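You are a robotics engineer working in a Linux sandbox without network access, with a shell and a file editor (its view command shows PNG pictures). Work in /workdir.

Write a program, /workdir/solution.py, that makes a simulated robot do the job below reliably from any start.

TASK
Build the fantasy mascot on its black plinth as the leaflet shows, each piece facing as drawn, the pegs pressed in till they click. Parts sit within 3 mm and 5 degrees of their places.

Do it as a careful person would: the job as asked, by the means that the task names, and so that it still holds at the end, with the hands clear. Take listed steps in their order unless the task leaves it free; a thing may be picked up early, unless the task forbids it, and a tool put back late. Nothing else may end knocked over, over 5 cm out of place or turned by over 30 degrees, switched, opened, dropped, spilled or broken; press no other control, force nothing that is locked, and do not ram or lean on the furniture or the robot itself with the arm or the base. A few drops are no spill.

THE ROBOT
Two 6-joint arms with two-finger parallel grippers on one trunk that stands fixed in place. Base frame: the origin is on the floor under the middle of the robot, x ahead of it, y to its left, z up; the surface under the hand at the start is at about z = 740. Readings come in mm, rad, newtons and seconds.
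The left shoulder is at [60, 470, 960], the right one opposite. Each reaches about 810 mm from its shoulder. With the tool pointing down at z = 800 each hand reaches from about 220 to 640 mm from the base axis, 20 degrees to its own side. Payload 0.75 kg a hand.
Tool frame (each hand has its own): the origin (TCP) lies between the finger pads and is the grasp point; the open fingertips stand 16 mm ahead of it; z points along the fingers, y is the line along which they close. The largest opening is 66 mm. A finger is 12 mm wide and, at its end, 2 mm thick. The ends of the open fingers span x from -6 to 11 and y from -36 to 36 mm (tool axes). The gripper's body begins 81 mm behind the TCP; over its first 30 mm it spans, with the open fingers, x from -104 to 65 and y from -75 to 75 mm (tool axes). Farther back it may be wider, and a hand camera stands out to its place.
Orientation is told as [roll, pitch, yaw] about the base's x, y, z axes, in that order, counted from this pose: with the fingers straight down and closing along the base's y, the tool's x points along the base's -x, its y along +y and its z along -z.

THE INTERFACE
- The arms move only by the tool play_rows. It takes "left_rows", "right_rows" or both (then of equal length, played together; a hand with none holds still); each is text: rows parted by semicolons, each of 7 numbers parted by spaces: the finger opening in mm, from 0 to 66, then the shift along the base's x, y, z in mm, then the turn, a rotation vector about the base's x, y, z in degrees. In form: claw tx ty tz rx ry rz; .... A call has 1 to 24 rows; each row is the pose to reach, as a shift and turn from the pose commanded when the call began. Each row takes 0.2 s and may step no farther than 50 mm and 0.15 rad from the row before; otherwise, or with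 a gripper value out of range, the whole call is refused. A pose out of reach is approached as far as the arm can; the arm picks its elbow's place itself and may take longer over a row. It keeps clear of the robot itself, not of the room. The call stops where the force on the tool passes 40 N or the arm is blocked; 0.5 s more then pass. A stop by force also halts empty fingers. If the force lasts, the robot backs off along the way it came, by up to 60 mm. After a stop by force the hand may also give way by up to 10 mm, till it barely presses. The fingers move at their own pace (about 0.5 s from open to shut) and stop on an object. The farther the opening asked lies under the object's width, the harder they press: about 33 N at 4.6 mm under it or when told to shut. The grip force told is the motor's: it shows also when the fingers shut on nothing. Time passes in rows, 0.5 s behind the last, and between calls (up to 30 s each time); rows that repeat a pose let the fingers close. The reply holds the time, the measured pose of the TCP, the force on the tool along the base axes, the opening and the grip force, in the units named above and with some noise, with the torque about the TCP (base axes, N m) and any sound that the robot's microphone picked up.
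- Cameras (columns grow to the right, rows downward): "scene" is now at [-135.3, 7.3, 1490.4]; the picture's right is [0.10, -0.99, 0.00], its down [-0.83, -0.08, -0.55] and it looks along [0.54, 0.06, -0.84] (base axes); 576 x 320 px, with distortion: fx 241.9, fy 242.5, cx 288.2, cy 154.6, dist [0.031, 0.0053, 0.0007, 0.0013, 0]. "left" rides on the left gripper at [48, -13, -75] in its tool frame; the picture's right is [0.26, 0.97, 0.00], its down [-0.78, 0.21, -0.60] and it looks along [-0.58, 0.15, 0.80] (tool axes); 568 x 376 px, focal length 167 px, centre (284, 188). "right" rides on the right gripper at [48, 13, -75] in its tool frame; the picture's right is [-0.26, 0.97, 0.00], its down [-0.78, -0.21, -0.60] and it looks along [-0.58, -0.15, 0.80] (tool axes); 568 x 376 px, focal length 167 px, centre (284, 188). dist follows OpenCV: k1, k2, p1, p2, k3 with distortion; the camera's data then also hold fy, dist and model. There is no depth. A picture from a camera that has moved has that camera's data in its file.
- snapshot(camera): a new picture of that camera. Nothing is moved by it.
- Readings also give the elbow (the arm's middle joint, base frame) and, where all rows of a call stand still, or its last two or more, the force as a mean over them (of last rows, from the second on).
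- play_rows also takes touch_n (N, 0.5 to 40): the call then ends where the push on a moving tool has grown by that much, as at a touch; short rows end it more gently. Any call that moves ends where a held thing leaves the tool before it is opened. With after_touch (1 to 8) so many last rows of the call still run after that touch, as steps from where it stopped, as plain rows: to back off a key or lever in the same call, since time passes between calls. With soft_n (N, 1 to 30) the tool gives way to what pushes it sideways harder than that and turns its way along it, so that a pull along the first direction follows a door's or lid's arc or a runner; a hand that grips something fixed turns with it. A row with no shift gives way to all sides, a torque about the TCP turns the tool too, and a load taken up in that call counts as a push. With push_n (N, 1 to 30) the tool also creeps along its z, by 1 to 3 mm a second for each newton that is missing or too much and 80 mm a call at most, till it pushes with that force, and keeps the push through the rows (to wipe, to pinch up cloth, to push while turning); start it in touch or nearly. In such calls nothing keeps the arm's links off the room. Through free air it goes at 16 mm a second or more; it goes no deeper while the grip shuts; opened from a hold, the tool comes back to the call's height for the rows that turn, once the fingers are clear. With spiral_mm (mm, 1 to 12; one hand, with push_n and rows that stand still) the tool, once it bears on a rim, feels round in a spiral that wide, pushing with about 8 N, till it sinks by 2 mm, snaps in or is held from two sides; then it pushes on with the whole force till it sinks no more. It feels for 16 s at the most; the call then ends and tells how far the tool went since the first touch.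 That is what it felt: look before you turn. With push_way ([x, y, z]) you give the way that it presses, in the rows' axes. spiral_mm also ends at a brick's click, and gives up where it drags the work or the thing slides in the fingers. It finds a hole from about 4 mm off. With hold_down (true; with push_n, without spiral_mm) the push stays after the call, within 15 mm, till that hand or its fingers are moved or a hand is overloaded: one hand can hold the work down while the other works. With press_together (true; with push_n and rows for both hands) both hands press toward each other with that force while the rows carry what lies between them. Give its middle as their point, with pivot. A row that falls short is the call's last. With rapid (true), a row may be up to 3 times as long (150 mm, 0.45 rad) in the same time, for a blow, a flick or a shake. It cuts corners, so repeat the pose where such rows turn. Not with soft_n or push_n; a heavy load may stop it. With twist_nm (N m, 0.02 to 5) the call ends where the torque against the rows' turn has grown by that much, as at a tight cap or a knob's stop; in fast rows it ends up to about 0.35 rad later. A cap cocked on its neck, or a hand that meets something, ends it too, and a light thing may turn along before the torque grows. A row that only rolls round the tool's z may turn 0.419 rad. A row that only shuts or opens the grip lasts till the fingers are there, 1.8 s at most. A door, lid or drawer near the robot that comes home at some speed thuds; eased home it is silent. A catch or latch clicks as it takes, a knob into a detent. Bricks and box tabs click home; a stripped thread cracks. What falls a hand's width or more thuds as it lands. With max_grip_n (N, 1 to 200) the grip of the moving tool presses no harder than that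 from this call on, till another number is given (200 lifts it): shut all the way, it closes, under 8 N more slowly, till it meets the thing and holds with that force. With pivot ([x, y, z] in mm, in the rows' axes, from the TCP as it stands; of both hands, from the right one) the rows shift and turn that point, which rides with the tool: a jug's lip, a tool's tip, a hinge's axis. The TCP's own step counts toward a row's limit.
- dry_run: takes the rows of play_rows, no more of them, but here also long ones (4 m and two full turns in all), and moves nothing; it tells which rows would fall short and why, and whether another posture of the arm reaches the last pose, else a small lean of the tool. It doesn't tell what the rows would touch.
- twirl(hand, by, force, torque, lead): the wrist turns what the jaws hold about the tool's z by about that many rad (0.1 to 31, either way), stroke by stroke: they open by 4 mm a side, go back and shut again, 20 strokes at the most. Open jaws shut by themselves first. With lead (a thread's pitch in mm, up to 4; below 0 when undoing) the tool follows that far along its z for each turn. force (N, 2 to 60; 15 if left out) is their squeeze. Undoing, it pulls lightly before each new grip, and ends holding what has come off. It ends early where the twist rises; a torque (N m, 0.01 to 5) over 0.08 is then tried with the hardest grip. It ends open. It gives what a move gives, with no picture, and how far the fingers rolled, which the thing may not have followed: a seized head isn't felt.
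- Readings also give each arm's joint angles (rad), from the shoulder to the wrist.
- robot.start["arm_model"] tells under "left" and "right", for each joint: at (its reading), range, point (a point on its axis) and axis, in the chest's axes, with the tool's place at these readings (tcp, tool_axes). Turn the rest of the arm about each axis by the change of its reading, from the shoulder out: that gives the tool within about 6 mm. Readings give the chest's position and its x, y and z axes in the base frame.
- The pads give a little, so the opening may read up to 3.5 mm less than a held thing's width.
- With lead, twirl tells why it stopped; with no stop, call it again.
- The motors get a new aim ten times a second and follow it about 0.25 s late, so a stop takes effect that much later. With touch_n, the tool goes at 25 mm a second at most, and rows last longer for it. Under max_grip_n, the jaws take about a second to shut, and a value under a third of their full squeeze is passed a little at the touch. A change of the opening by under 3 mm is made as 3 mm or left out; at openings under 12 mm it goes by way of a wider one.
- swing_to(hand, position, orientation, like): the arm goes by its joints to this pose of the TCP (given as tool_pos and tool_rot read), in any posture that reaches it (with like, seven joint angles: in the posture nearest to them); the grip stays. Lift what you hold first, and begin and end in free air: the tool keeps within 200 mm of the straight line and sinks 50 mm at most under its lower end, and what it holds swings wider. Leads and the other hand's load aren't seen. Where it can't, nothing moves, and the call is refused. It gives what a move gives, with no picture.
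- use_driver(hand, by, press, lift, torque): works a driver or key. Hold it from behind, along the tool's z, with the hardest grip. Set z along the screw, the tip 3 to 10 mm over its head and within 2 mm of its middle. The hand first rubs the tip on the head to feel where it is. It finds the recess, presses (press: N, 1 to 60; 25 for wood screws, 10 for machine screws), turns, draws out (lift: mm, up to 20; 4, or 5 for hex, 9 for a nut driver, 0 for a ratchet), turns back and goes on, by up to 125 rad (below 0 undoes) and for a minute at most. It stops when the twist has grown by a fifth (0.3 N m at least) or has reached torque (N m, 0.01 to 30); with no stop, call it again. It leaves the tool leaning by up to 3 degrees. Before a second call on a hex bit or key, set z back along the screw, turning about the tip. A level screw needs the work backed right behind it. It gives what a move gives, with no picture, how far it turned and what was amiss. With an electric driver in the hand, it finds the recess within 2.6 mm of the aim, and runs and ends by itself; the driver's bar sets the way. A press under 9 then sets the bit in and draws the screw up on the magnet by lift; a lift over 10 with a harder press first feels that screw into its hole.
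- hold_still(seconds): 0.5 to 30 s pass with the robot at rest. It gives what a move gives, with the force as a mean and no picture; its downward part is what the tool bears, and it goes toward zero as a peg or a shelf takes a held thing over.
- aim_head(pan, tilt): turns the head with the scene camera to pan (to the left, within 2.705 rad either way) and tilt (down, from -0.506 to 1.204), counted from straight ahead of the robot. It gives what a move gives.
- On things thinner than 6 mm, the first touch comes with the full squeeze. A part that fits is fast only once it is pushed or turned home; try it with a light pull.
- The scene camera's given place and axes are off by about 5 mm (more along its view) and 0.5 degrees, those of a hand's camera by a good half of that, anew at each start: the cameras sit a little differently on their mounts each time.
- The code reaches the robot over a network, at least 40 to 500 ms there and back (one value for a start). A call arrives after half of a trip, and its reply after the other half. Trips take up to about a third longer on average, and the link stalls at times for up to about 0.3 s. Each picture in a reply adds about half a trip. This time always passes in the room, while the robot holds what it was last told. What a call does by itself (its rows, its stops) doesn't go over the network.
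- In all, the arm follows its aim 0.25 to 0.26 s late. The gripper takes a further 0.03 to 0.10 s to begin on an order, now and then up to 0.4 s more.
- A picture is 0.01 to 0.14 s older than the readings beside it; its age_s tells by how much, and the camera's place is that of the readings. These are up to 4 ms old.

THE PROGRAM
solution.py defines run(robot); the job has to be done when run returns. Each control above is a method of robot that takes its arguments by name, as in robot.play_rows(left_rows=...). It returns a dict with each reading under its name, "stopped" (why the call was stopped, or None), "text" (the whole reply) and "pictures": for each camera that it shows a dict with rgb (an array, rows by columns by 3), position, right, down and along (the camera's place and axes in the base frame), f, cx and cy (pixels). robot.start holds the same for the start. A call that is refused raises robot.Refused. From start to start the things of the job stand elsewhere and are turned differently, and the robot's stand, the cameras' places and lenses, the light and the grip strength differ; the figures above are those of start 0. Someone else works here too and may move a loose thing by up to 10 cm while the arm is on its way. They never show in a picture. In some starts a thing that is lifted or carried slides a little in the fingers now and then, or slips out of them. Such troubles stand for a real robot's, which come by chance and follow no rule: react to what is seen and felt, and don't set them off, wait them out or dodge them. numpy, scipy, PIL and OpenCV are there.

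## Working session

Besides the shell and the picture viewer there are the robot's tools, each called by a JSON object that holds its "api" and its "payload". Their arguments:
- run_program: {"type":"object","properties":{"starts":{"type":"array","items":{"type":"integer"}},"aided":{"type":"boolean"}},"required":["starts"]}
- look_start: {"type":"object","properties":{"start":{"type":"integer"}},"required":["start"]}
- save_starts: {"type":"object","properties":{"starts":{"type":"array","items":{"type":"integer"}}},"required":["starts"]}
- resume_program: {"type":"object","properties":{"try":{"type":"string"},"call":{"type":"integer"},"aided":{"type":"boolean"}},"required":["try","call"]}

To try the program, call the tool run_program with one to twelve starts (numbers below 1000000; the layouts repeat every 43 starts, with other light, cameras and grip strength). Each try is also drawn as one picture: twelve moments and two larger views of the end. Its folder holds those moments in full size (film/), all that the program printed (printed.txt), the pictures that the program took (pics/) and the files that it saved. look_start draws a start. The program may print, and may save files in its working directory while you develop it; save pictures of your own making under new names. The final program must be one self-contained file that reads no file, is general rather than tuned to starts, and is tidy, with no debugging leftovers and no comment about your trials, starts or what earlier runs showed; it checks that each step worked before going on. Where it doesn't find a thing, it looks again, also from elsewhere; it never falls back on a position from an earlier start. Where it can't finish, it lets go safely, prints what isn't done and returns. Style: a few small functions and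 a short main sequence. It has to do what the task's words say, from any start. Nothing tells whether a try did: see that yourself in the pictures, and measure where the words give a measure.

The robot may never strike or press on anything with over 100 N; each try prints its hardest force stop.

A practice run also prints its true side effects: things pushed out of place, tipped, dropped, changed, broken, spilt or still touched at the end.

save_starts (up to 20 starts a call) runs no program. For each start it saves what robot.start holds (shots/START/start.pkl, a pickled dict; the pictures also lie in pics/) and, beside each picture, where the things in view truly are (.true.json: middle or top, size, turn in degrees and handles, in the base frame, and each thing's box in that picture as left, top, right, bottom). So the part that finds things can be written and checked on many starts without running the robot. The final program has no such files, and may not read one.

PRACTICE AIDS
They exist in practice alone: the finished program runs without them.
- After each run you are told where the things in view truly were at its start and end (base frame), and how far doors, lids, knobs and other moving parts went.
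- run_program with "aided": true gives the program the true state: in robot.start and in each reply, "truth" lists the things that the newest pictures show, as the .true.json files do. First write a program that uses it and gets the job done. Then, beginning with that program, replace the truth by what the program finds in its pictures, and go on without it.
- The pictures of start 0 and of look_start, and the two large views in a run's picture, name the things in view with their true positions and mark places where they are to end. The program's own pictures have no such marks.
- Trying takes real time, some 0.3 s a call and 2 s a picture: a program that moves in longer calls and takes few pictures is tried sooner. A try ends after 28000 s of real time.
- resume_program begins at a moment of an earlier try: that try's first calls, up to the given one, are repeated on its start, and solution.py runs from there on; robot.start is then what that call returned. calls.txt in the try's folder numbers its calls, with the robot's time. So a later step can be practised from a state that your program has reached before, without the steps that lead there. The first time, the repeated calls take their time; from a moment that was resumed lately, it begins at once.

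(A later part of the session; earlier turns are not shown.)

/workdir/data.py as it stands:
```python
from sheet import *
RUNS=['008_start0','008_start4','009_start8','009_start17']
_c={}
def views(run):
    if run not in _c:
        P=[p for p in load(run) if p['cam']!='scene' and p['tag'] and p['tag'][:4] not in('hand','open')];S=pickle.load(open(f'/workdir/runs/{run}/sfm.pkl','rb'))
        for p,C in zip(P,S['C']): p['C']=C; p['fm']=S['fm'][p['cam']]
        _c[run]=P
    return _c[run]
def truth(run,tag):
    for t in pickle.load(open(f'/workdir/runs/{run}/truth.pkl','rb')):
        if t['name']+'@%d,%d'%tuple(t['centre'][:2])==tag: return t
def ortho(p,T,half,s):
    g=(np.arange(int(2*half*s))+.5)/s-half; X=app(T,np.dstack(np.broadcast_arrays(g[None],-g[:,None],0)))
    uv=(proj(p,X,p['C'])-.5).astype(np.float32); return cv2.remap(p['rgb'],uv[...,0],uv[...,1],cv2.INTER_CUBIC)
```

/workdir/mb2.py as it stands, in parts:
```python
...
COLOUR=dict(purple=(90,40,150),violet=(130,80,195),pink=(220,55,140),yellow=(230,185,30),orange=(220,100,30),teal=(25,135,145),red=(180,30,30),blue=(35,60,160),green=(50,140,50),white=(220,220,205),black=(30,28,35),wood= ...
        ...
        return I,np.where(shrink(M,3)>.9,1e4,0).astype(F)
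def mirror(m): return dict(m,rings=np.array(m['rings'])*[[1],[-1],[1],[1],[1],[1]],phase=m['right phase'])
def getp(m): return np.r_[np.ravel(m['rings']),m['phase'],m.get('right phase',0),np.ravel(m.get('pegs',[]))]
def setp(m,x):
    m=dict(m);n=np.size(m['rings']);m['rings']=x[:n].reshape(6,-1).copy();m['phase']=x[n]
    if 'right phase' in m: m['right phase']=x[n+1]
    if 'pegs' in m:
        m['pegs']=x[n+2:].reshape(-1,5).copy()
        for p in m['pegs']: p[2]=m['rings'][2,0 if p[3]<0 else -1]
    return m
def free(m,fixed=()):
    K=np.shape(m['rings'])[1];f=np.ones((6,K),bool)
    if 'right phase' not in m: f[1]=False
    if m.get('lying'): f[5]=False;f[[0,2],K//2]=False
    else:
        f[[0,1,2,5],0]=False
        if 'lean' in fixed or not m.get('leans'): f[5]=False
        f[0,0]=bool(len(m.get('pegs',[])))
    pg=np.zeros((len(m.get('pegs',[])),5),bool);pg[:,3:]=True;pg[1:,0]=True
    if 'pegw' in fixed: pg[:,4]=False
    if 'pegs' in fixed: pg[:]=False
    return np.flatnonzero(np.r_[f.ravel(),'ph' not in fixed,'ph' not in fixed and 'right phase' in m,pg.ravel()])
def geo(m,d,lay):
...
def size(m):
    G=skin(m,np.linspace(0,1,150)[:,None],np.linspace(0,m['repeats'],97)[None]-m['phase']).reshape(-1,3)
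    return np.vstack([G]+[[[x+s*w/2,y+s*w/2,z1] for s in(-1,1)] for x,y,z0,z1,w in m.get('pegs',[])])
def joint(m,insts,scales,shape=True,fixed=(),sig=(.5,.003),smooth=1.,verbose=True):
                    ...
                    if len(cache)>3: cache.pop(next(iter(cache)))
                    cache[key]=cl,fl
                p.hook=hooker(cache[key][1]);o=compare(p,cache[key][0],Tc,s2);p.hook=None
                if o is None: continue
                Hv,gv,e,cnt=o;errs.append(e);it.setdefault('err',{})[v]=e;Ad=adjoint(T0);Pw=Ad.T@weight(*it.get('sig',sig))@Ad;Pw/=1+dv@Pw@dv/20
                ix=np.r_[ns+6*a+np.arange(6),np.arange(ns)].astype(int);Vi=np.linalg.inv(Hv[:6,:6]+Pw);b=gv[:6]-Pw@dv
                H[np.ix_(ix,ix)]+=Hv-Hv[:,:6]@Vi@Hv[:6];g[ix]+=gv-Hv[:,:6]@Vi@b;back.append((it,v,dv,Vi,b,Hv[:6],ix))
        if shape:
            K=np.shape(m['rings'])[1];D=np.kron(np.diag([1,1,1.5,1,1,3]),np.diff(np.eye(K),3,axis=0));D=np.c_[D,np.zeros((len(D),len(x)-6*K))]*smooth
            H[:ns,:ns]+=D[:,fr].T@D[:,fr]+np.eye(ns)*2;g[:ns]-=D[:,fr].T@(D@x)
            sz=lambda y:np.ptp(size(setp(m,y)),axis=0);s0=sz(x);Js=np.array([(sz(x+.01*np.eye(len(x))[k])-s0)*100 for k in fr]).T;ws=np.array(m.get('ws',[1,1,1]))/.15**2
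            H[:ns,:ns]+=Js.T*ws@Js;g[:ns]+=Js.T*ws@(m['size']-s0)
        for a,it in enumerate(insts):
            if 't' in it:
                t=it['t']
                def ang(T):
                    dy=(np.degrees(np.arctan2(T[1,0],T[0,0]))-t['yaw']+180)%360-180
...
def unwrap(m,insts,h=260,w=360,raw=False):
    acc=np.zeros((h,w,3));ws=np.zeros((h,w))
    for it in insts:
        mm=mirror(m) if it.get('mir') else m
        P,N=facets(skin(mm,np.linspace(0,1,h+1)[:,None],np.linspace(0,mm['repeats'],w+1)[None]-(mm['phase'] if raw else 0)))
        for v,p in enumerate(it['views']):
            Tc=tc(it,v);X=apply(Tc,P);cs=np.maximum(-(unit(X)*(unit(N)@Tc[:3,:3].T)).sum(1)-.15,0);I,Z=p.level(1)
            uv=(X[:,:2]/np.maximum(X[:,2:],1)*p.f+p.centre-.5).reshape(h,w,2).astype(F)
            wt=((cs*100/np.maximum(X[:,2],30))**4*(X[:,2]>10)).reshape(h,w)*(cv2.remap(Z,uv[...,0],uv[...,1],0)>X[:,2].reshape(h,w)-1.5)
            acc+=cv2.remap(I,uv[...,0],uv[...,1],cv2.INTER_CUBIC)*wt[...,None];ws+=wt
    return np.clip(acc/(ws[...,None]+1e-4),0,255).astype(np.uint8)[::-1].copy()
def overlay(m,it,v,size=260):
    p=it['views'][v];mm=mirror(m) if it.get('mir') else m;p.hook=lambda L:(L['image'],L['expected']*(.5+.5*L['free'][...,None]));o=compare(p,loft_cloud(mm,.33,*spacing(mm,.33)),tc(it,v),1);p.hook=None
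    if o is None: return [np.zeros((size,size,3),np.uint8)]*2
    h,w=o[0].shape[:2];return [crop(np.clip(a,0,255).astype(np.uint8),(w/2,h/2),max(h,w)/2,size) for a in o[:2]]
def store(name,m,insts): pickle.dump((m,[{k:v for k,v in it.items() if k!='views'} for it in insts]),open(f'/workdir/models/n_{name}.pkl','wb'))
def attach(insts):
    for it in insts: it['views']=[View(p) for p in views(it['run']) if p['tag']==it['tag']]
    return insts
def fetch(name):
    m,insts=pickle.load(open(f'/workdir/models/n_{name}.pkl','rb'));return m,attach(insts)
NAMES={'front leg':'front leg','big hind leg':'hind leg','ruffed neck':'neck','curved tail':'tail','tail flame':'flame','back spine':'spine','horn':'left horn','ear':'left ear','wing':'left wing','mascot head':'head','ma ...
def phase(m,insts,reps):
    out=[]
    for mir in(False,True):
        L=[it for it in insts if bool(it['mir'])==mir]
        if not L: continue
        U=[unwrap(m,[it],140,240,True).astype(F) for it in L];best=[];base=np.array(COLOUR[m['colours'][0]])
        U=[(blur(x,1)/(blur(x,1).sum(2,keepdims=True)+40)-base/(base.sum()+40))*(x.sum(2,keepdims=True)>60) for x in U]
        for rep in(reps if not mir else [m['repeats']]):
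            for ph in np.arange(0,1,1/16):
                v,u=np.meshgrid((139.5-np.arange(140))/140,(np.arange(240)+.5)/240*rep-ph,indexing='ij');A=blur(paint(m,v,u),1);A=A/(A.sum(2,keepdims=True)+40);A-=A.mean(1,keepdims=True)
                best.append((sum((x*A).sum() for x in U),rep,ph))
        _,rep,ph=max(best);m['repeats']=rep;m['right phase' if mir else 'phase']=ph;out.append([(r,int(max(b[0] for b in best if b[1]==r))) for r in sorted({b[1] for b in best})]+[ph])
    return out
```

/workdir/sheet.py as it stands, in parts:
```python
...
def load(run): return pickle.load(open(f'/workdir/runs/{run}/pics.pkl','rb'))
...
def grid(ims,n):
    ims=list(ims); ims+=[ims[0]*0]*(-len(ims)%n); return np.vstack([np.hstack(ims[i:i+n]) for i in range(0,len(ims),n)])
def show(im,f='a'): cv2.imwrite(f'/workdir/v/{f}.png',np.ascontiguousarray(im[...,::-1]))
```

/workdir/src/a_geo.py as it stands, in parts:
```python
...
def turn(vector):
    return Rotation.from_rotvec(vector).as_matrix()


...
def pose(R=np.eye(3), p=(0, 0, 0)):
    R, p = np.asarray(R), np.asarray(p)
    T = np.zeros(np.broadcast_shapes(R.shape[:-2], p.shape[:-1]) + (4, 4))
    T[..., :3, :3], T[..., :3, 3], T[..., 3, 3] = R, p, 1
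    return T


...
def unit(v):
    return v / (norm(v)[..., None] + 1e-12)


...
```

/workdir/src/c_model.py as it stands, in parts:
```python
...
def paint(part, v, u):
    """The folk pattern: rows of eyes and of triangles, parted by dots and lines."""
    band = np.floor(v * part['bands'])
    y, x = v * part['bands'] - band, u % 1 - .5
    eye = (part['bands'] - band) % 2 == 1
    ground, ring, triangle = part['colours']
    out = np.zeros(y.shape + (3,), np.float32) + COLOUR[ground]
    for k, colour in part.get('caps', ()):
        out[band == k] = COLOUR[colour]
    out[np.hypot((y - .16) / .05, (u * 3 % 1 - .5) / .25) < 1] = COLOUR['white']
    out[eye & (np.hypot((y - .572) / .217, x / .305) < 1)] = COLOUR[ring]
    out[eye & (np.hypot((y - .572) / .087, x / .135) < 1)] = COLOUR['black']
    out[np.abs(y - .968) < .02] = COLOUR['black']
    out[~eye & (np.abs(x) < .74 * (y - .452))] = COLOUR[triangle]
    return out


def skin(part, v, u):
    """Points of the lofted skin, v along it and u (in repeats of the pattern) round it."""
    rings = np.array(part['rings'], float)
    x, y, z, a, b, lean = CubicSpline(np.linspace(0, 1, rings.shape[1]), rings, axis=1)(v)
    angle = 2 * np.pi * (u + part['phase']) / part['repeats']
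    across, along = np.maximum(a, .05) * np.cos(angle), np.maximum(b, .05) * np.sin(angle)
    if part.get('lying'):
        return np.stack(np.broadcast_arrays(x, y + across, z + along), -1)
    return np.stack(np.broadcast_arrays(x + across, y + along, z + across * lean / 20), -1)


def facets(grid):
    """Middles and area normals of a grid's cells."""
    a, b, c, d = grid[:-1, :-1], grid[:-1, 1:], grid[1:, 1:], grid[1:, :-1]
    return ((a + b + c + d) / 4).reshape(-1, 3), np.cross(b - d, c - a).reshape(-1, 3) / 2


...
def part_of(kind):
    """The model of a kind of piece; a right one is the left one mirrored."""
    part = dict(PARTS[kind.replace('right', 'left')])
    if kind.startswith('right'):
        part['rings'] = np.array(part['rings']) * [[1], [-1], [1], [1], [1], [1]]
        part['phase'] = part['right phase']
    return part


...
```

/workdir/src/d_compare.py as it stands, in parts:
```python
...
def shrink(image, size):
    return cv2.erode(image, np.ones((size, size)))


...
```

View /workdir/v/a.png

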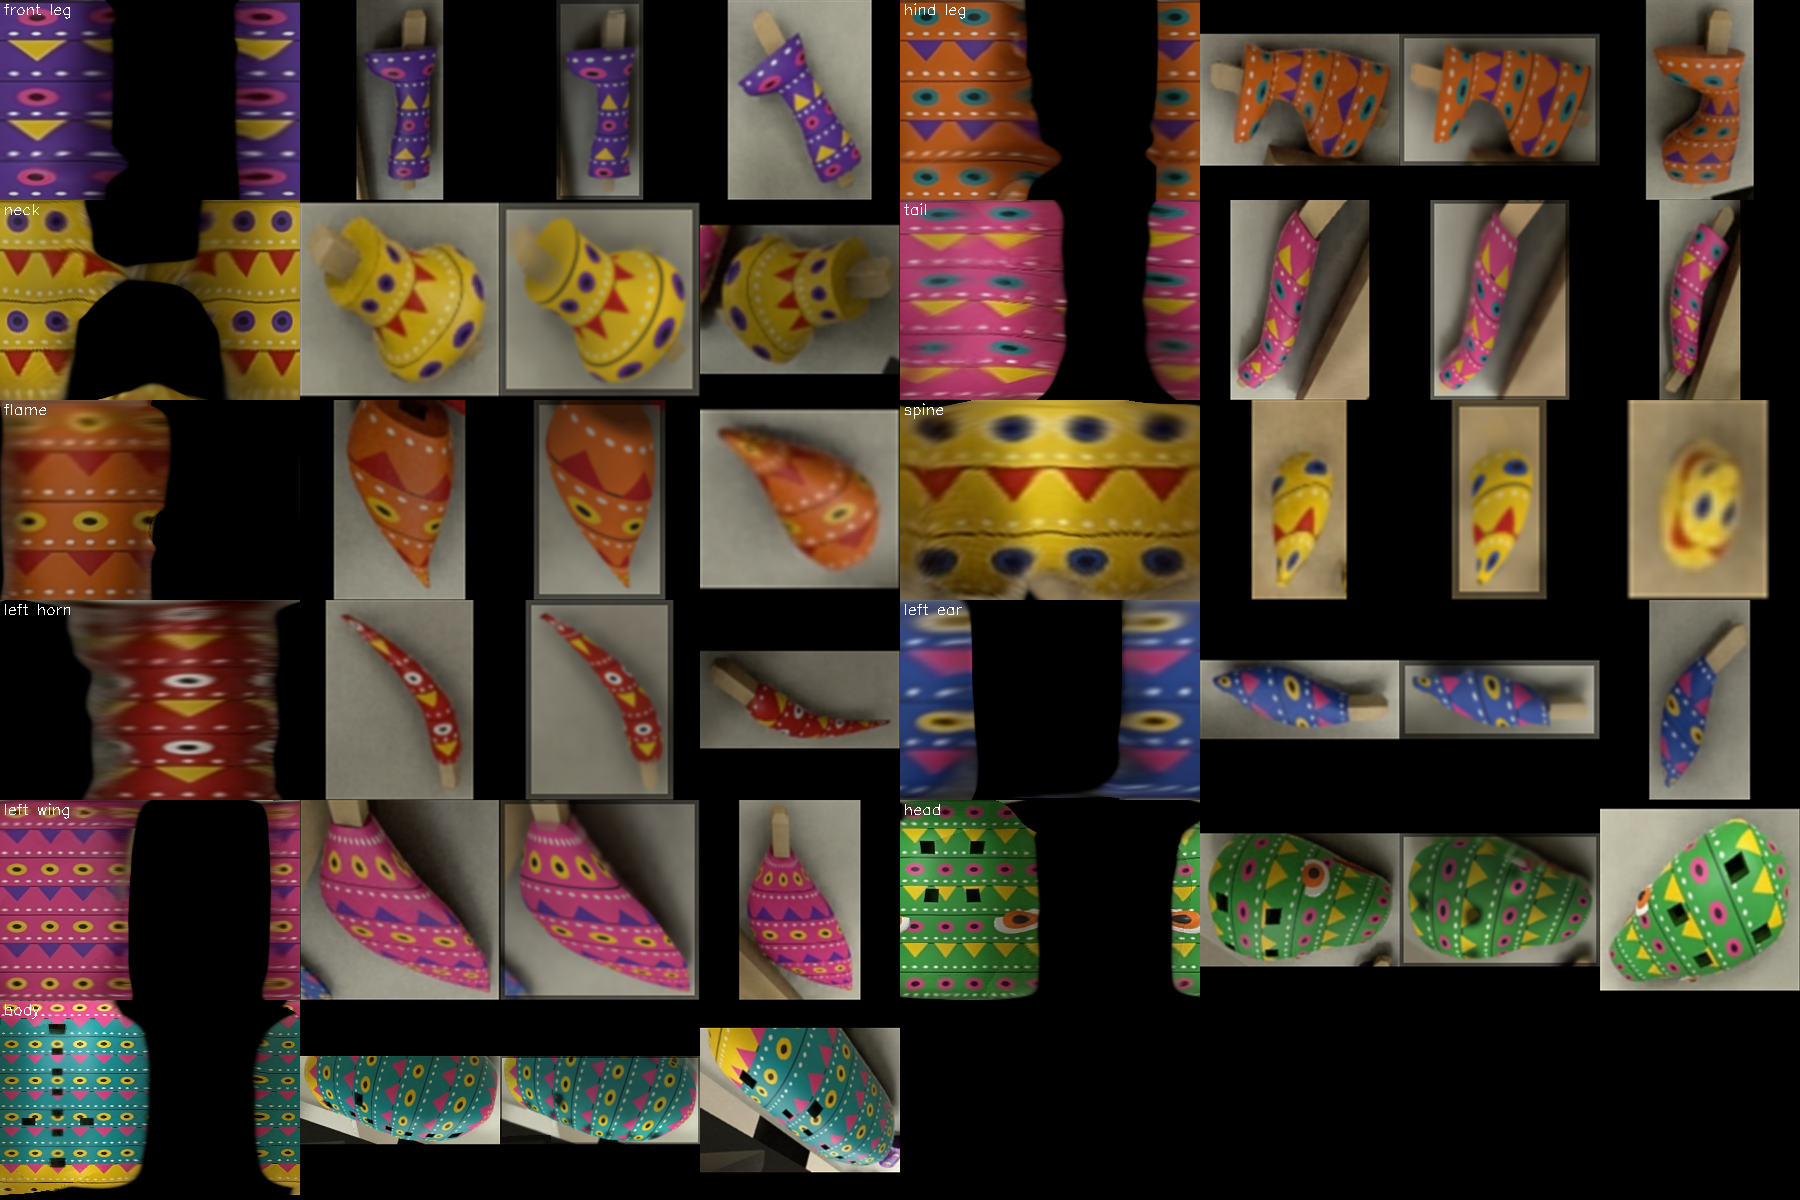

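```bash
cd /workdir; export OMP_NUM_THREADS=1 OPENBLAS_NUM_THREADS=1
python - <<'E'
import re
s=open('src/c_model.py').read()
s=s.replace("""    across, along = np.maximum(a, .05) * np.cos(angle), np.maximum(b, .05) * np.sin(angle)
""","""    squareness, warp2, warp4 = part['section']
    angle = angle + warp2 * np.sin(2 * angle) + warp4 * np.sin(4 * angle)
    swell = 1 + squareness * np.sin(2 * angle) ** 2
    across, along = np.maximum(a, .05) * swell * np.cos(angle), np.maximum(b, .05) * swell * np.sin(angle)
""")
open('src/c_model.py','w').write(s)
s=open('mb2.py').read()
s=s.replace("m.get('right phase',0),np.ravel","m.get('right phase',0),np.array(m['section'])*10,np.ravel")
s=s.replace("m['phase']=x[n]\n","m['phase']=x[n];m['section']=x[n+2:n+5]/10\n").replace("x[n+2:].reshape(-1,5)","x[n+5:].reshape(-1,5)")
s=s.replace("'right phase' in m,pg.ravel()","'right phase' in m,['sec' not in fixed]*3,pg.ravel()")
open('mb2.py','w').write(s)
E
cat > t.py <<'E'
from mb2 import *
C={'front leg':[(5,0)],'hind leg':[(7,0)],'tail':[(5,.5),(3,0),(5,0),(4,0)],'left horn':[(3,.5),(5,0),(3,0),(4,0)],'left wing':[(10,0)],'head':[(11,0)],'body':[(14,0)],'neck':[(8,0)],'flame':[(5,0)],'spine':[(4,0)],'left ear':[(3,0)]}
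for name in list(C)[int(sys.argv[1])::2]:
    m0,i0=pickle.load(open(f'models/n_{name}.pkl','rb'));m0['section']=np.zeros(3);res=[]
    for rep,ph in C[name]+[(m0['repeats'],m0['phase'])]*(m0['repeats']!=C[name][0][0]):
        m=copy.deepcopy(m0);insts=attach(copy.deepcopy(i0));m.update(repeats=rep,phase=ph)
        if 'right phase' in m: m['right phase']=ph
        if 'leg' in name: m['rings'][4]*=1.15
        joint(m,insts,[2]*7,fixed=('ph','pegs'),sig=(.3,.0015),verbose=False);e=joint(m,insts,[1]*3,fixed=('ph','pegs'),sig=(.3,.0015),verbose=False);res.append((e,m,insts))
        print(name,rep,round(ph,2),'%.4f'%e,m['section'].round(3),np.ptp(size(m),axis=0).round(1),m['size'],np.round([np.median(list(it['err'].values())) for it in insts],2),flush=True)
    e,m,insts=min(res[:len(C[name])],key=lambda a:a[0]);pickle.dump((m,[{k:v for k,v in it.items() if k!='views'} for it in insts]),open(f'models/t_{name}.pkl','wb'))
E
(timeout 570 python t.py 0 > /tmp/o0 2>&1 & timeout 570 python t.py 1 > /tmp/o1 2>&1; wait); cat /tmp/o0 /tmp/o1
```

```text
front leg 5 0 0.1743 [ 0.033 -0.024 -0.008] [32.  17.4 81.5] [32. 18. 82.] [0.17 0.15 0.2  0.18 0.16]
front leg 4 0.7 0.1755 [-0.011  0.082  0.004] [31.7 15.8 81.5] [32. 18. 82.] [0.19 0.15 0.19 0.19 0.16]
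tail 5 0.5 0.2840 [-0.323  0.283 -0.057] [38.5 18.9 92.4] [38. 18. 92.] [0.3  0.24]
tail 3 0 0.3205 [-0.274  0.365  0.704] [38.1 18.  92.4] [38. 18. 92.] [0.32 0.31]
tail 5 0 0.3290 [0.089 0.883 0.923] [38.7 17.4 92.4] [38. 18. 92.] [0.32 0.33]
tail 4 0 0.3032 [-0.16   0.181  0.172] [38.3 18.9 92.4] [38. 18. 92.] [0.24 0.35]
tail 4 0.26 0.3014 [-0.429  0.29   0.104] [38.  18.1 92.4] [38. 18. 92.] [0.33 0.27]
left wing 10 0 0.1320 [0.076 0.001 0.004] [ 74.9  41.1 110.3] [ 75.  41. 111.] [0.11 0.12 0.12 0.14 0.13]
left wing 9 0.76 0.1323 [0.04  0.048 0.007] [ 74.8  40.9 110.4] [ 75.  41. 111.] [0.11 0.12 0.12 0.14 0.13]
body 14 0 0.2208 [ 0.098  0.002 -0.001] [169.9  58.6  74.9] [170.  58.  66.] [0.22]
body 13 0.74 0.2213 [0.086 0.039 0.003] [170.   57.7  68.3] [170.  58.  66.] [0.22]
flame 5 0 0.1484 [0.082 0.008 0.007] [31.  16.  47.9] [31. 16. 48.] [0.15 0.15]
left ear 3 0 0.2426 [ 0.039 -0.236  0.102] [15.6 27.6 52.7] [16. 27. 53.] [0.25 0.23 0.24 0.23]
hind leg 7 0 0.1853 [ 0.062 -0.008 -0.004] [42.7 19.4 81.6] [43. 20. 82.] [0.17 0.18 0.19 0.19 0.16]
hind leg 6 0.76 0.1883 [0.037 0.081 0.014] [42.6 17.4 81.6] [43. 20. 82.] [0.17 0.18 0.2  0.2  0.17]
left horn 3 0.5 0.3182 [-0.475  0.812  1.161] [27.5 19.9 62.7] [27. 20. 63.] [0.35 0.27 0.26 0.35 0.34]
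left horn 5 0 0.2578 [-0.113  0.509 -0.052] [26.9 19.9 62.6] [27. 20. 63.] [0.27 0.24 0.23 0.27 0.28]
left horn 3 0 0.1914 [ 0.003 -0.006  0.031] [26.9 19.6 62.4] [27. 20. 63.] [0.18 0.16 0.18 0.21 0.23]
left horn 4 0 0.2933 [-0.136  0.268 -0.057] [26.9 20.1 62.7] [27. 20. 63.] [0.3  0.28 0.25 0.28 0.35]
left horn 4 0.79 0.2718 [-0.089 -0.152  0.374] [26.8 20.1 62.7] [27. 20. 63.] [0.3  0.22 0.23 0.3  0.29]
head 11 0 0.2716 [ 0.097 -0.001  0.   ] [86.2 49.8 47.6] [87. 50. 43.] [0.26 0.28]
head 10 0.74 0.2721 [0.083 0.052 0.009] [86.7 49.4 42.7] [87. 50. 43.] [0.27 0.28]
neck 8 0 0.1755 [ 0.065 -0.078  0.02 ] [38.  41.3 67.5] [38. 42. 68.] [0.17 0.18 0.17]
spine 4 0 0.1674 [0.101 0.001 0.062] [18.1  8.9 43.9] [18.  9. 44.] [0.16 0.17]
```

```bash
cd /workdir; export OMP_NUM_THREADS=1 OPENBLAS_NUM_THREADS=1
for f in models/t_*.pkl; do b=$(basename "$f"); [ "$b" != "t_tail.pkl" ] && cp "$f" "models/n_${b#t_}"; done
cat > t.py <<'E'
from mb2 import *
m,insts=fetch('tail');m['section']=np.zeros(3);store('tail',m,insts);print(m['rings'].round(1));print([it['T'][2].round(2) for it in insts])
ims=[]
for it in insts:
    for v in(0,2,4,6,8,10): ims.append(overlay(m,it,v,300)[0])
for it in insts[:1]:
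    for v in(0,2,4,6,8,10): ims.append(overlay(m,it,v,300)[1])
m,insts=fetch('body');it=insts[0]
low=np.argsort([p.C[2,3] for p in it['views']])[:3]
ims+=[overlay(m,it,v,300)[0] for v in low]
m,insts=fetch('head');it=insts[0]
low=np.argsort([p.C[2,3] for p in it['views']])[:3]
ims+=[overlay(m,it,v,300)[0] for v in low]
show(grid(ims,6))
E
timeout 300 python t.py
```

```text
[[-0.3  3.2  6.   9.  12.3 15.9 19.1 22.  24.5 25.6 25.3 24.8 24.5]
 [ 0.   0.   0.   0.   0.   0.   0.   0.   0.   0.   0.   0.   0. ]
 [ 0.   5.4 10.9 16.1 20.9 25.9 31.3 36.7 42.1 47.6 53.5 59.4 65.4]
 [ 5.7  6.4  6.5  6.6  7.   7.3  6.8  7.   6.3  6.2  6.1  6.3  7.6]
 [ 0.9  4.4  6.4  7.8  8.   8.3  8.4  7.6  6.9  6.5  6.5  6.8  5.4]
 [ 0.   0.5  0.6  0.6  0.7  0.9  1.1  1.3  1.3  1.2  0.9  0.6  0.6]]
[array([-2.8000e-01,  9.6000e-01,  4.0000e-02,  7.5535e+02]), array([ 5.6000e-01,  8.2000e-01, -1.2000e-01,  7.4838e+02])]
```

View /workdir/v/a.png

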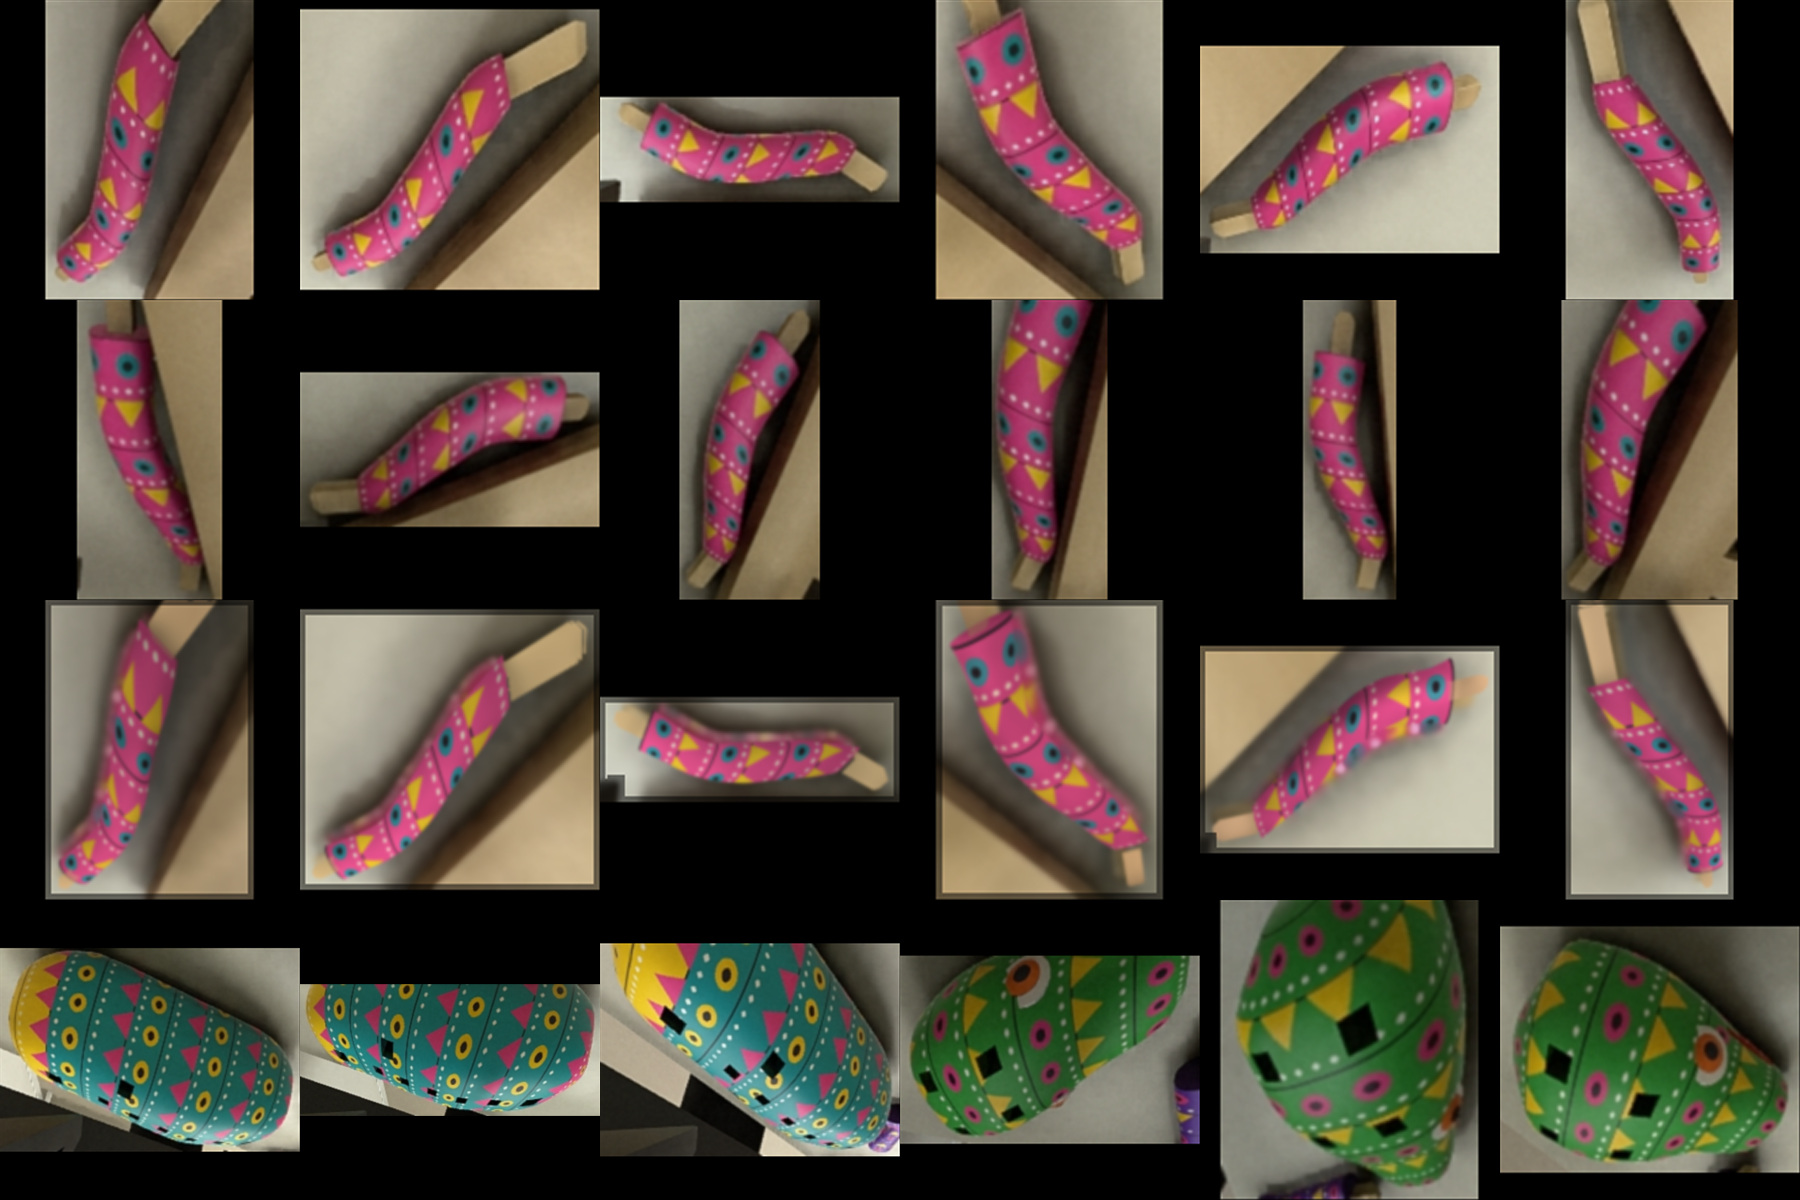

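```bash
cd /workdir; export OMP_NUM_THREADS=1 OPENBLAS_NUM_THREADS=1
sed -i "s/    out\[np.abs(y - .968) < .02\] = COLOUR\['black'\]/    out[(np.abs(y - .968) < .02) \& (band < part['bands'] - 1)] = COLOUR['black']/" src/c_model.py
sed -i "s/    if 'right phase' not in m: f\[1\]=False/    if 'right phase' not in m and not m.get('sway'): f[1]=False/" mb2.py
cat > t.py <<'E'
from mb2 import *
m0,i0=pickle.load(open('models/n_tail.pkl','rb'));res=[]
for rep,ph in [[(4,0),(4,.26)],[(5,0),(5,.5)]][int(sys.argv[1])]:
    m=copy.deepcopy(m0);insts=attach(copy.deepcopy(i0));m.update(repeats=rep,phase=ph,sway=True,leans=False,section=np.array([.05,0,0]));m['rings'][5]=0;m['rings'][3:5]=np.interp(np.arange(13),[0,3,6,12],[5.5,7,7.3,6.5])
    for it in insts:
        it['d']={};c=np.array([13,0,35.]);best=[];T0=it['T'];t=it.pop('t')
        for a in np.radians(np.arange(-60,61,15)):
            it['T']=T0@pose(p=c)@pose(turn(unit(np.array([.35,0,1]))*a))@pose(p=-c);it['d']={}
            joint(m,[it],[2]*3,False,sig=(.1,.0005),verbose=False);best.append((joint(m,[it],[2],False,sig=(.1,.0005),verbose=False),it['T']))
        it['T']=min(best,key=lambda a:a[0])[1];it['d']={};it['t']=t;print([round(float(b[0]),3) for b in best],it['T'][2,:3].round(2))
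    joint(m,insts,[2]*8,fixed=('ph','sec'),sig=(.3,.0015),verbose=False);e=joint(m,insts,[1]*4,fixed=('ph','sec'),sig=(.3,.0015),verbose=False);res.append((e,m,insts))
    print(rep,ph,'%.4f'%e,np.ptp(size(m),axis=0).round(1),m['size'],np.round([np.median(list(it['err'].values())) for it in insts],2),[it['T'][2,:3].round(2) for it in insts]);print(m['rings'][:5].round(1),m['pegs'].round(1),flush=True)
    pickle.dump((m,[{k:v for k,v in it.items() if k!='views'} for it in insts]),open(f'models/t_tail{rep}{ph}.pkl','wb'))
E
(timeout 570 python t.py 0 > /tmp/o0 2>&1 & timeout 570 python t.py 1 > /tmp/o1 2>&1; wait); cat /tmp/o0 /tmp/o1
```

```text
[0.34, 0.327, 0.221, 0.204, 0.201, 0.203, 0.212, 0.312, 0.32] [-0.05  1.   -0.02]
[0.311, 0.301, 0.33, 0.35, 0.348, 0.332, 0.347, 0.431, 0.439] [-0.09  1.    0.04]
4 0 0.2012 [37.2 18.  91.6] [38. 18. 92.] [0.19 0.22] [array([-0.22,  0.98, -0.02]), array([-0.22,  0.98, -0.01])]
[[ 0.9  3.1  5.3  8.6 11.4 14.5 17.1 20.  22.1 23.3 23.5 23.7 24. ]
 [ 0.  -0.6 -0.4  0.1  0.7  2.3  4.   5.1  5.7  5.7  5.8  4.9  2.8]
 [ 0.   5.2 10.6 15.8 20.4 25.3 30.5 35.9 41.2 46.7 52.6 58.7 63.9]
 [ 5.8  6.6  7.7  7.8  8.6  8.3  8.5  8.   7.9  7.4  7.5  7.3  8.3]
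 [ 1.6  5.   6.3  7.1  7.9  7.5  6.2  5.1  5.   4.9  4.5  4.9  7.2]] [[  0.    0.    0.  -16.6   6.1]
 [ 24.    0.   63.9  75.    6.8]]
[0.241, 0.222, 0.22, 0.22, 0.222, 0.232, 0.322, 0.283, 0.266] [-0.35  0.93  0.1 ]
[0.292, 0.371, 0.343, 0.293, 0.266, 0.267, 0.369, 0.434, 0.439] [ 0.56  0.81 -0.18]
4 0.26 0.2645 [38.1 18.1 92.4] [38. 18. 92.] [0.25 0.25] [array([-0.26,  0.96,  0.03]), array([ 0.6 ,  0.79, -0.15])]
[[ 0.   3.1  5.9  9.3 12.5 16.3 19.8 22.8 25.2 26.4 26.2 25.9 25.6]
 [ 0.  -0.8 -0.7 -0.3 -0.9 -0.5  0.5  0.4  0.3 -0.5 -0.2  0.5  2.4]
 [ 0.   5.3 10.7 15.9 20.7 25.5 31.  36.4 41.8 47.3 53.1 58.9 64.4]
 [ 5.7  5.9  5.9  6.2  7.2  7.3  6.5  6.7  6.   6.1  5.9  6.1  6.9]
 [ 0.8  5.9  8.   8.7  8.7  8.5  7.6  7.   6.5  7.2  7.1  6.8  3.9]] [[  0.    0.    0.  -16.5   6. ]
 [ 25.3   0.   64.4  75.9   4.5]]
[0.288, 0.286, 0.291, 0.307, 0.281, 0.242, 0.238, 0.254, 0.309] [ 0.16  0.98 -0.11]
[0.318, 0.3, 0.286, 0.289, 0.322, 0.354, 0.361, 0.428, 0.437] [ 0.24  0.97 -0.07]
5 0 0.1692 [38.  18.  91.5] [38. 18. 92.] [0.15 0.17] [array([ 0.13,  0.99, -0.07]), array([ 0.14,  0.99, -0.07])]
[[ 0.1  1.9  4.4  7.8 11.1 14.3 17.2 20.1 22.5 23.8 24.  23.9 24.1]
 [ 0.  -3.  -3.1 -2.9 -2.7 -2.7 -2.6 -2.5 -2.4 -2.4 -2.3 -2.2 -1. ]
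 [ 0.   5.3 10.5 15.7 20.2 25.1 30.3 35.7 41.  46.5 52.5 58.5 63.9]
 [ 5.2  7.6  8.4  8.8  9.1  9.2  9.2  8.9  8.5  8.3  8.2  8.2  7.9]
 [ 1.6  7.2  8.4  8.6  8.9  9.   8.9  8.6  8.2  7.8  7.9  7.7  7.1]] [[  0.    0.    0.  -16.4   5.9]
 [ 24.    0.   63.9  75.    4.7]]
[0.33, 0.247, 0.238, 0.237, 0.236, 0.244, 0.311, 0.276, 0.269] [-0.24  0.97  0.05]
[0.303, 0.352, 0.318, 0.274, 0.264, 0.281, 0.396, 0.42, 0.436] [ 0.51  0.85 -0.16]
5 0.5 0.2636 [38.1 19.1 92.1] [38. 18. 92.] [0.26 0.24] [array([-0.31,  0.95,  0.05]), array([ 0.55,  0.82, -0.15])]
[[ 0.9  2.5  5.   8.6 12.3 16.1 19.6 22.5 25.1 26.4 26.2 25.8 25.8]
 [ 0.  -2.1 -2.1 -1.5 -1.2 -1.1 -1.2 -1.3 -1.8 -1.7 -1.7 -1.2 -0.6]
 [ 0.   5.5 10.7 15.8 20.5 25.4 30.8 36.2 41.5 47.  52.8 58.9 64.1]
 [ 4.7  6.3  6.7  7.1  7.7  8.2  7.8  7.8  6.9  6.9  6.8  7.2  8.1]
 [ 1.8  7.5  9.   9.2  9.1  9.1  9.3  9.1  8.9  8.7  8.8  8.6  7. ]] [[  0.    0.    0.  -16.5   5.9]
 [ 25.6   0.   64.1  75.6   4.6]]
```

```bash
cd /workdir; export OMP_NUM_THREADS=1 OPENBLAS_NUM_THREADS=1
cp models/t_tail50.pkl models/n_tail.pkl; rm models/t_*
python - <<'E'
import pickle,glob,numpy as np
from kin import *
for f in glob.glob('models/n_*.pkl'):
    m,I=pickle.load(open(f,'rb'));m['rings']=m['rings'][:5];m['square']=float(np.clip(m.pop('section')[0],0,.1));m['mirrored']='right phase' in m
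    for k in('phase','right phase','leans','sway'): m.pop(k,None)
    if 'tail' in f:
        m['rings'][1]=0;m['rings'][4,0]=5.2
        for it in I: it['T']=it['T']@pose(p=[0,-2.7,0])
    if 'body' in f: m['floor']=float((m['rings'][2]+m['rings'][4]).max()-66);m['ws']=[1,1,0]
    if 'head' in f: m['floor']=float((m['rings'][2]+m['rings'][4]).max()-43);m['ws']=[1,0,0]
    pickle.dump((m,I),open(f,'wb'))
s=open('src/c_model.py').read()
a=s.index('def skin');b=s.index('def facets')
s=s[:a]+'''def skin(part, v, u):
    """Points of the lofted skin, v along it and u (in repeats of the pattern) round it."""
    rings = np.array(part['rings'], float)
    x, y, z, a, b = CubicSpline(np.linspace(0, 1, rings.shape[1]), rings, axis=1)(v)
    angle = 2 * np.pi * u / part['repeats']
    swell = 1 + part['square'] * np.sin(2 * angle) ** 2
    across, along = np.maximum(a, .05) * swell * np.cos(angle), np.maximum(b, .05) * swell * np.sin(angle)
    if 'floor' in part:
        return np.stack(np.broadcast_arrays(x, y + across, np.maximum(z + along, part['floor'])), -1)
    return np.stack(np.broadcast_arrays(x + across, y + along, z), -1)


'''+s[b:]
s=s.replace("""np.array(part['rings']) * [[1], [-1], [1], [1], [1], [1]]
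        part['phase'] = part['right phase']""","np.array(part['rings']) * [[1], [-1], [1], [1], [1]]")
open('src/c_model.py','w').write(s)
s=open('mb2.py').read()
a=s.index('def mirror');b=s.index('def geo')
s=s[:a]+'''def mirror(m): return dict(m,rings=np.array(m['rings'])*[[1],[-1],[1],[1],[1]])
def getp(m): return np.r_[np.ravel(m['rings']),m['square']*10,np.ravel(m.get('pegs',[]))]
def setp(m,x):
    m=dict(m);n=np.size(m['rings']);m['rings']=x[:n].reshape(5,-1).copy();m['square']=x[n]/10
    if 'pegs' in m:
        m['pegs']=x[n+1:].reshape(-1,5).copy()
        for p in m['pegs']: p[2]=m['rings'][2,0 if p[3]<0 else -1]
    return m
def free(m,fixed=()):
    K=np.shape(m['rings'])[1];f=np.ones((5,K),bool)
    if not m['mirrored']: f[1]=False
    if 'floor' in m: f[[0,2],K//2]=False
    else: f[:3,0]=False;f[0,0]=bool(len(m.get('pegs',[])));f[1,0]=m['mirrored']
    pg=np.zeros((len(m.get('pegs',[])),5),bool);pg[:,3:]=True;pg[1:,0]=True
    if 'pegw' in fixed: pg[:,4]=False
    if 'pegs' in fixed: pg[:]=False
    return np.flatnonzero(np.r_[f.ravel(),'sec' not in fixed,pg.ravel()])
'''+s[b:]
s=s.replace("[None]-m['phase'])","[None])").replace("[None]-(mm['phase'] if raw else 0))","[None])").replace("np.diag([1,1,1.5,1,1,3])","np.diag([1,1,1.5,1,1])").replace("6*K","5*K")
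s=s[:s.index('def phase')]
open('mb2.py','w').write(s)
E
cat > t.py <<'E'
from mb2 import *
from collections import defaultdict
acc=defaultdict(list)
for name in NAMES.values():
    m,insts=fetch(name)
    if name=='tail': joint(m,insts,[2,2,1,1,1],sig=(.3,.0015));store(name,m,insts)
    h,w=(900,1200) if 'floor' in m else (300,400);U=unwrap(m,insts,h,w)[::-1].astype(F);v,u=np.meshgrid((np.arange(h)+.5)/h,(np.arange(w)+.5)/w*m['repeats'],indexing='ij');A=paint(m,v,u)
    ok=shrink((U.sum(2)>40).astype(np.uint8),15)>0;out={}
    for c,val in COLOUR.items():
        k=(shrink((A==np.array(val,F)).all(2).astype(np.uint8),5)>0)&ok
        if k.sum()>30: out[c]=np.median(U[k],0).astype(int).tolist()
    print(name,out)
    if 'floor' in m:
        X=skin(m,v[:,:1],u[:1]);D=cv2.morphologyEx(((U.max(2)<45)&ok).astype(np.uint8),cv2.MORPH_OPEN,np.ones((9,9)));n,lab=cv2.connectedComponents(D)
        for i in range(1,n):
            P=X[lab==i];lo,hi=P.min(0),P.max(0)
            if (hi-lo)[0]>4.5 and (hi-lo)[1]>4.5: print('   hole',((lo+hi)/2).round(1),(hi-lo).round(1))
        print(m['floor'],m['rings'].round(1))
        if name=='head':
            for c,k in(('white',U.min(2)>110),('orange',(U[...,0]>1.7*U[...,1])&(U[...,1]>1.5*U[...,2])&(U[...,0]>90)),('red',(U[...,0]>2.5*U[...,1])&(U[...,0]>2.5*U[...,2])&(U[...,0]>40))):
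                n,lab=cv2.connectedComponents(cv2.morphologyEx(k.astype(np.uint8),cv2.MORPH_OPEN,np.ones((9,9))))
                for i in range(1,n):
                    P=X[lab==i];lo,hi=P.min(0),P.max(0)
                    if (hi-lo)[0]>4.5: print('  ',c,((lo+hi)/2).round(1),(hi-lo).round(1))
E
timeout 570 python t.py
```

```text
front leg {'purple': [64, 39, 93], 'pink': [136, 55, 100], 'yellow': [133, 110, 30], 'white': [152, 144, 169], 'black': [55, 14, 30]}
hind leg {'purple': [74, 43, 84], 'orange': [130, 66, 21], 'teal': [51, 84, 79], 'white': [190, 145, 113], 'black': [18, 36, 35]}
neck {'purple': [75, 49, 66], 'yellow': [152, 123, 22], 'red': [116, 33, 11], 'white': [151, 128, 48], 'black': [36, 26, 49]}
2:0.203/1.35 2:0.177/0.39 1:0.188/0.59 1:0.168/0.34 1:0.160/0.23 tail {'pink': [136, 53, 78], 'yellow': [163, 130, 44], 'teal': [71, 98, 92], 'black': [21, 39, 38]}
flame {'yellow': [132, 95, 31], 'orange': [124, 61, 19], 'red': [98, 23, 12], 'white': [158, 121, 92], 'black': [79, 53, 7]}
spine {'yellow': [135, 106, 25], 'red': [108, 31, 3], 'blue': [57, 49, 40], 'white': [138, 113, 50], 'black': [23, 22, 37]}
left horn {'yellow': [118, 86, 29], 'red': [84, 20, 12], 'white': [114, 91, 84], 'black': [65, 52, 42]}
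left ear {'pink': [114, 41, 76], 'yellow': [117, 102, 63], 'blue': [36, 54, 98], 'white': [57, 69, 101], 'black': [93, 78, 37]}
left wing {'purple': [76, 45, 104], 'pink': [142, 52, 83], 'yellow': [167, 120, 54], 'black': [47, 32, 13]}
head {'pink': [125, 66, 80], 'yellow': [164, 145, 29], 'green': [52, 106, 47], 'white': [149, 180, 143], 'black': [49, 28, 28]}
-18.78920934438302 [[-41.  -36.6 -30.1 -23.4 -16.7  -9.9  -3.3   3.4  10.2  17.6  24.6  31.6
   37.7  41.9  45.2]
 [ -0.   -0.   -0.   -0.   -0.   -0.   -0.   -0.   -0.   -0.   -0.   -0.
   -0.   -0.   -0. ]
 [ -8.9  -7.6  -6.9  -6.1  -4.9  -3.2  -1.7  -0.8   0.2   1.7   0.8   0.7
    0.4   0.    0.4]
 [  4.5  11.   13.5  14.9  16.8  19.2  21.4  22.9  24.3  24.9  24.3  23.4
   20.3  13.6   7.8]
 [  5.8  10.3  12.4  14.1  15.8  18.2  20.3  22.1  23.4  22.5  23.2  22.3
   19.8  14.7   8.8]]
   white [-6.4 18.7  5.5] [11.5  6.7 15.3]
   orange [-5.7 19.6  6.3] [7.7 3.6 8.3]
   orange [ -5.8 -19.5   6.1] [7.6 3.7 9.5]
   red [-19.2 -16.1  -9.9] [15.8  4.9  4.8]
   red [-14.7  17.3  -8.6] [8.3 3.1 2.9]
body {'pink': [185, 65, 111], 'yellow': [179, 147, 30], 'teal': [33, 109, 107], 'white': [187, 206, 192], 'black': [48, 39, 19]}
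-28.584678110876773 [[-85.  -80.1 -74.5 -67.2 -59.3 -50.8 -42.5 -33.8 -25.7 -16.8  -8.3  -0.
    8.7  17.3  25.7  34.1  42.3  51.1  59.   67.3  74.3  80.3  85. ]
 [ -0.   -0.   -0.   -0.   -0.   -0.   -0.   -0.   -0.   -0.   -0.   -0.
   -0.   -0.   -0.   -0.   -0.   -0.   -0.   -0.   -0.   -0.   -0. ]
 [  2.7   2.8   1.8  -0.   -1.6  -2.6  -2.9  -2.5  -1.9  -1.2  -0.6  -0.
   -0.1   0.1   1.1   1.5   0.7  -1.2  -1.4  -1.2  -0.9  -0.2   1. ]
 [  7.5  14.9  20.2  23.7  25.7  27.2  27.7  28.4  28.6  28.8  28.8  28.9
   28.8  28.7  28.9  29.3  28.7  27.6  25.9  23.3  19.6  13.8   7. ]
 [  4.2  15.3  22.6  26.9  29.8  31.6  32.6  33.6  34.4  35.2  35.6  36.1
   37.1  37.3  36.1  34.5  33.3  33.5  31.6  28.   23.3  17.    9.1]]
```

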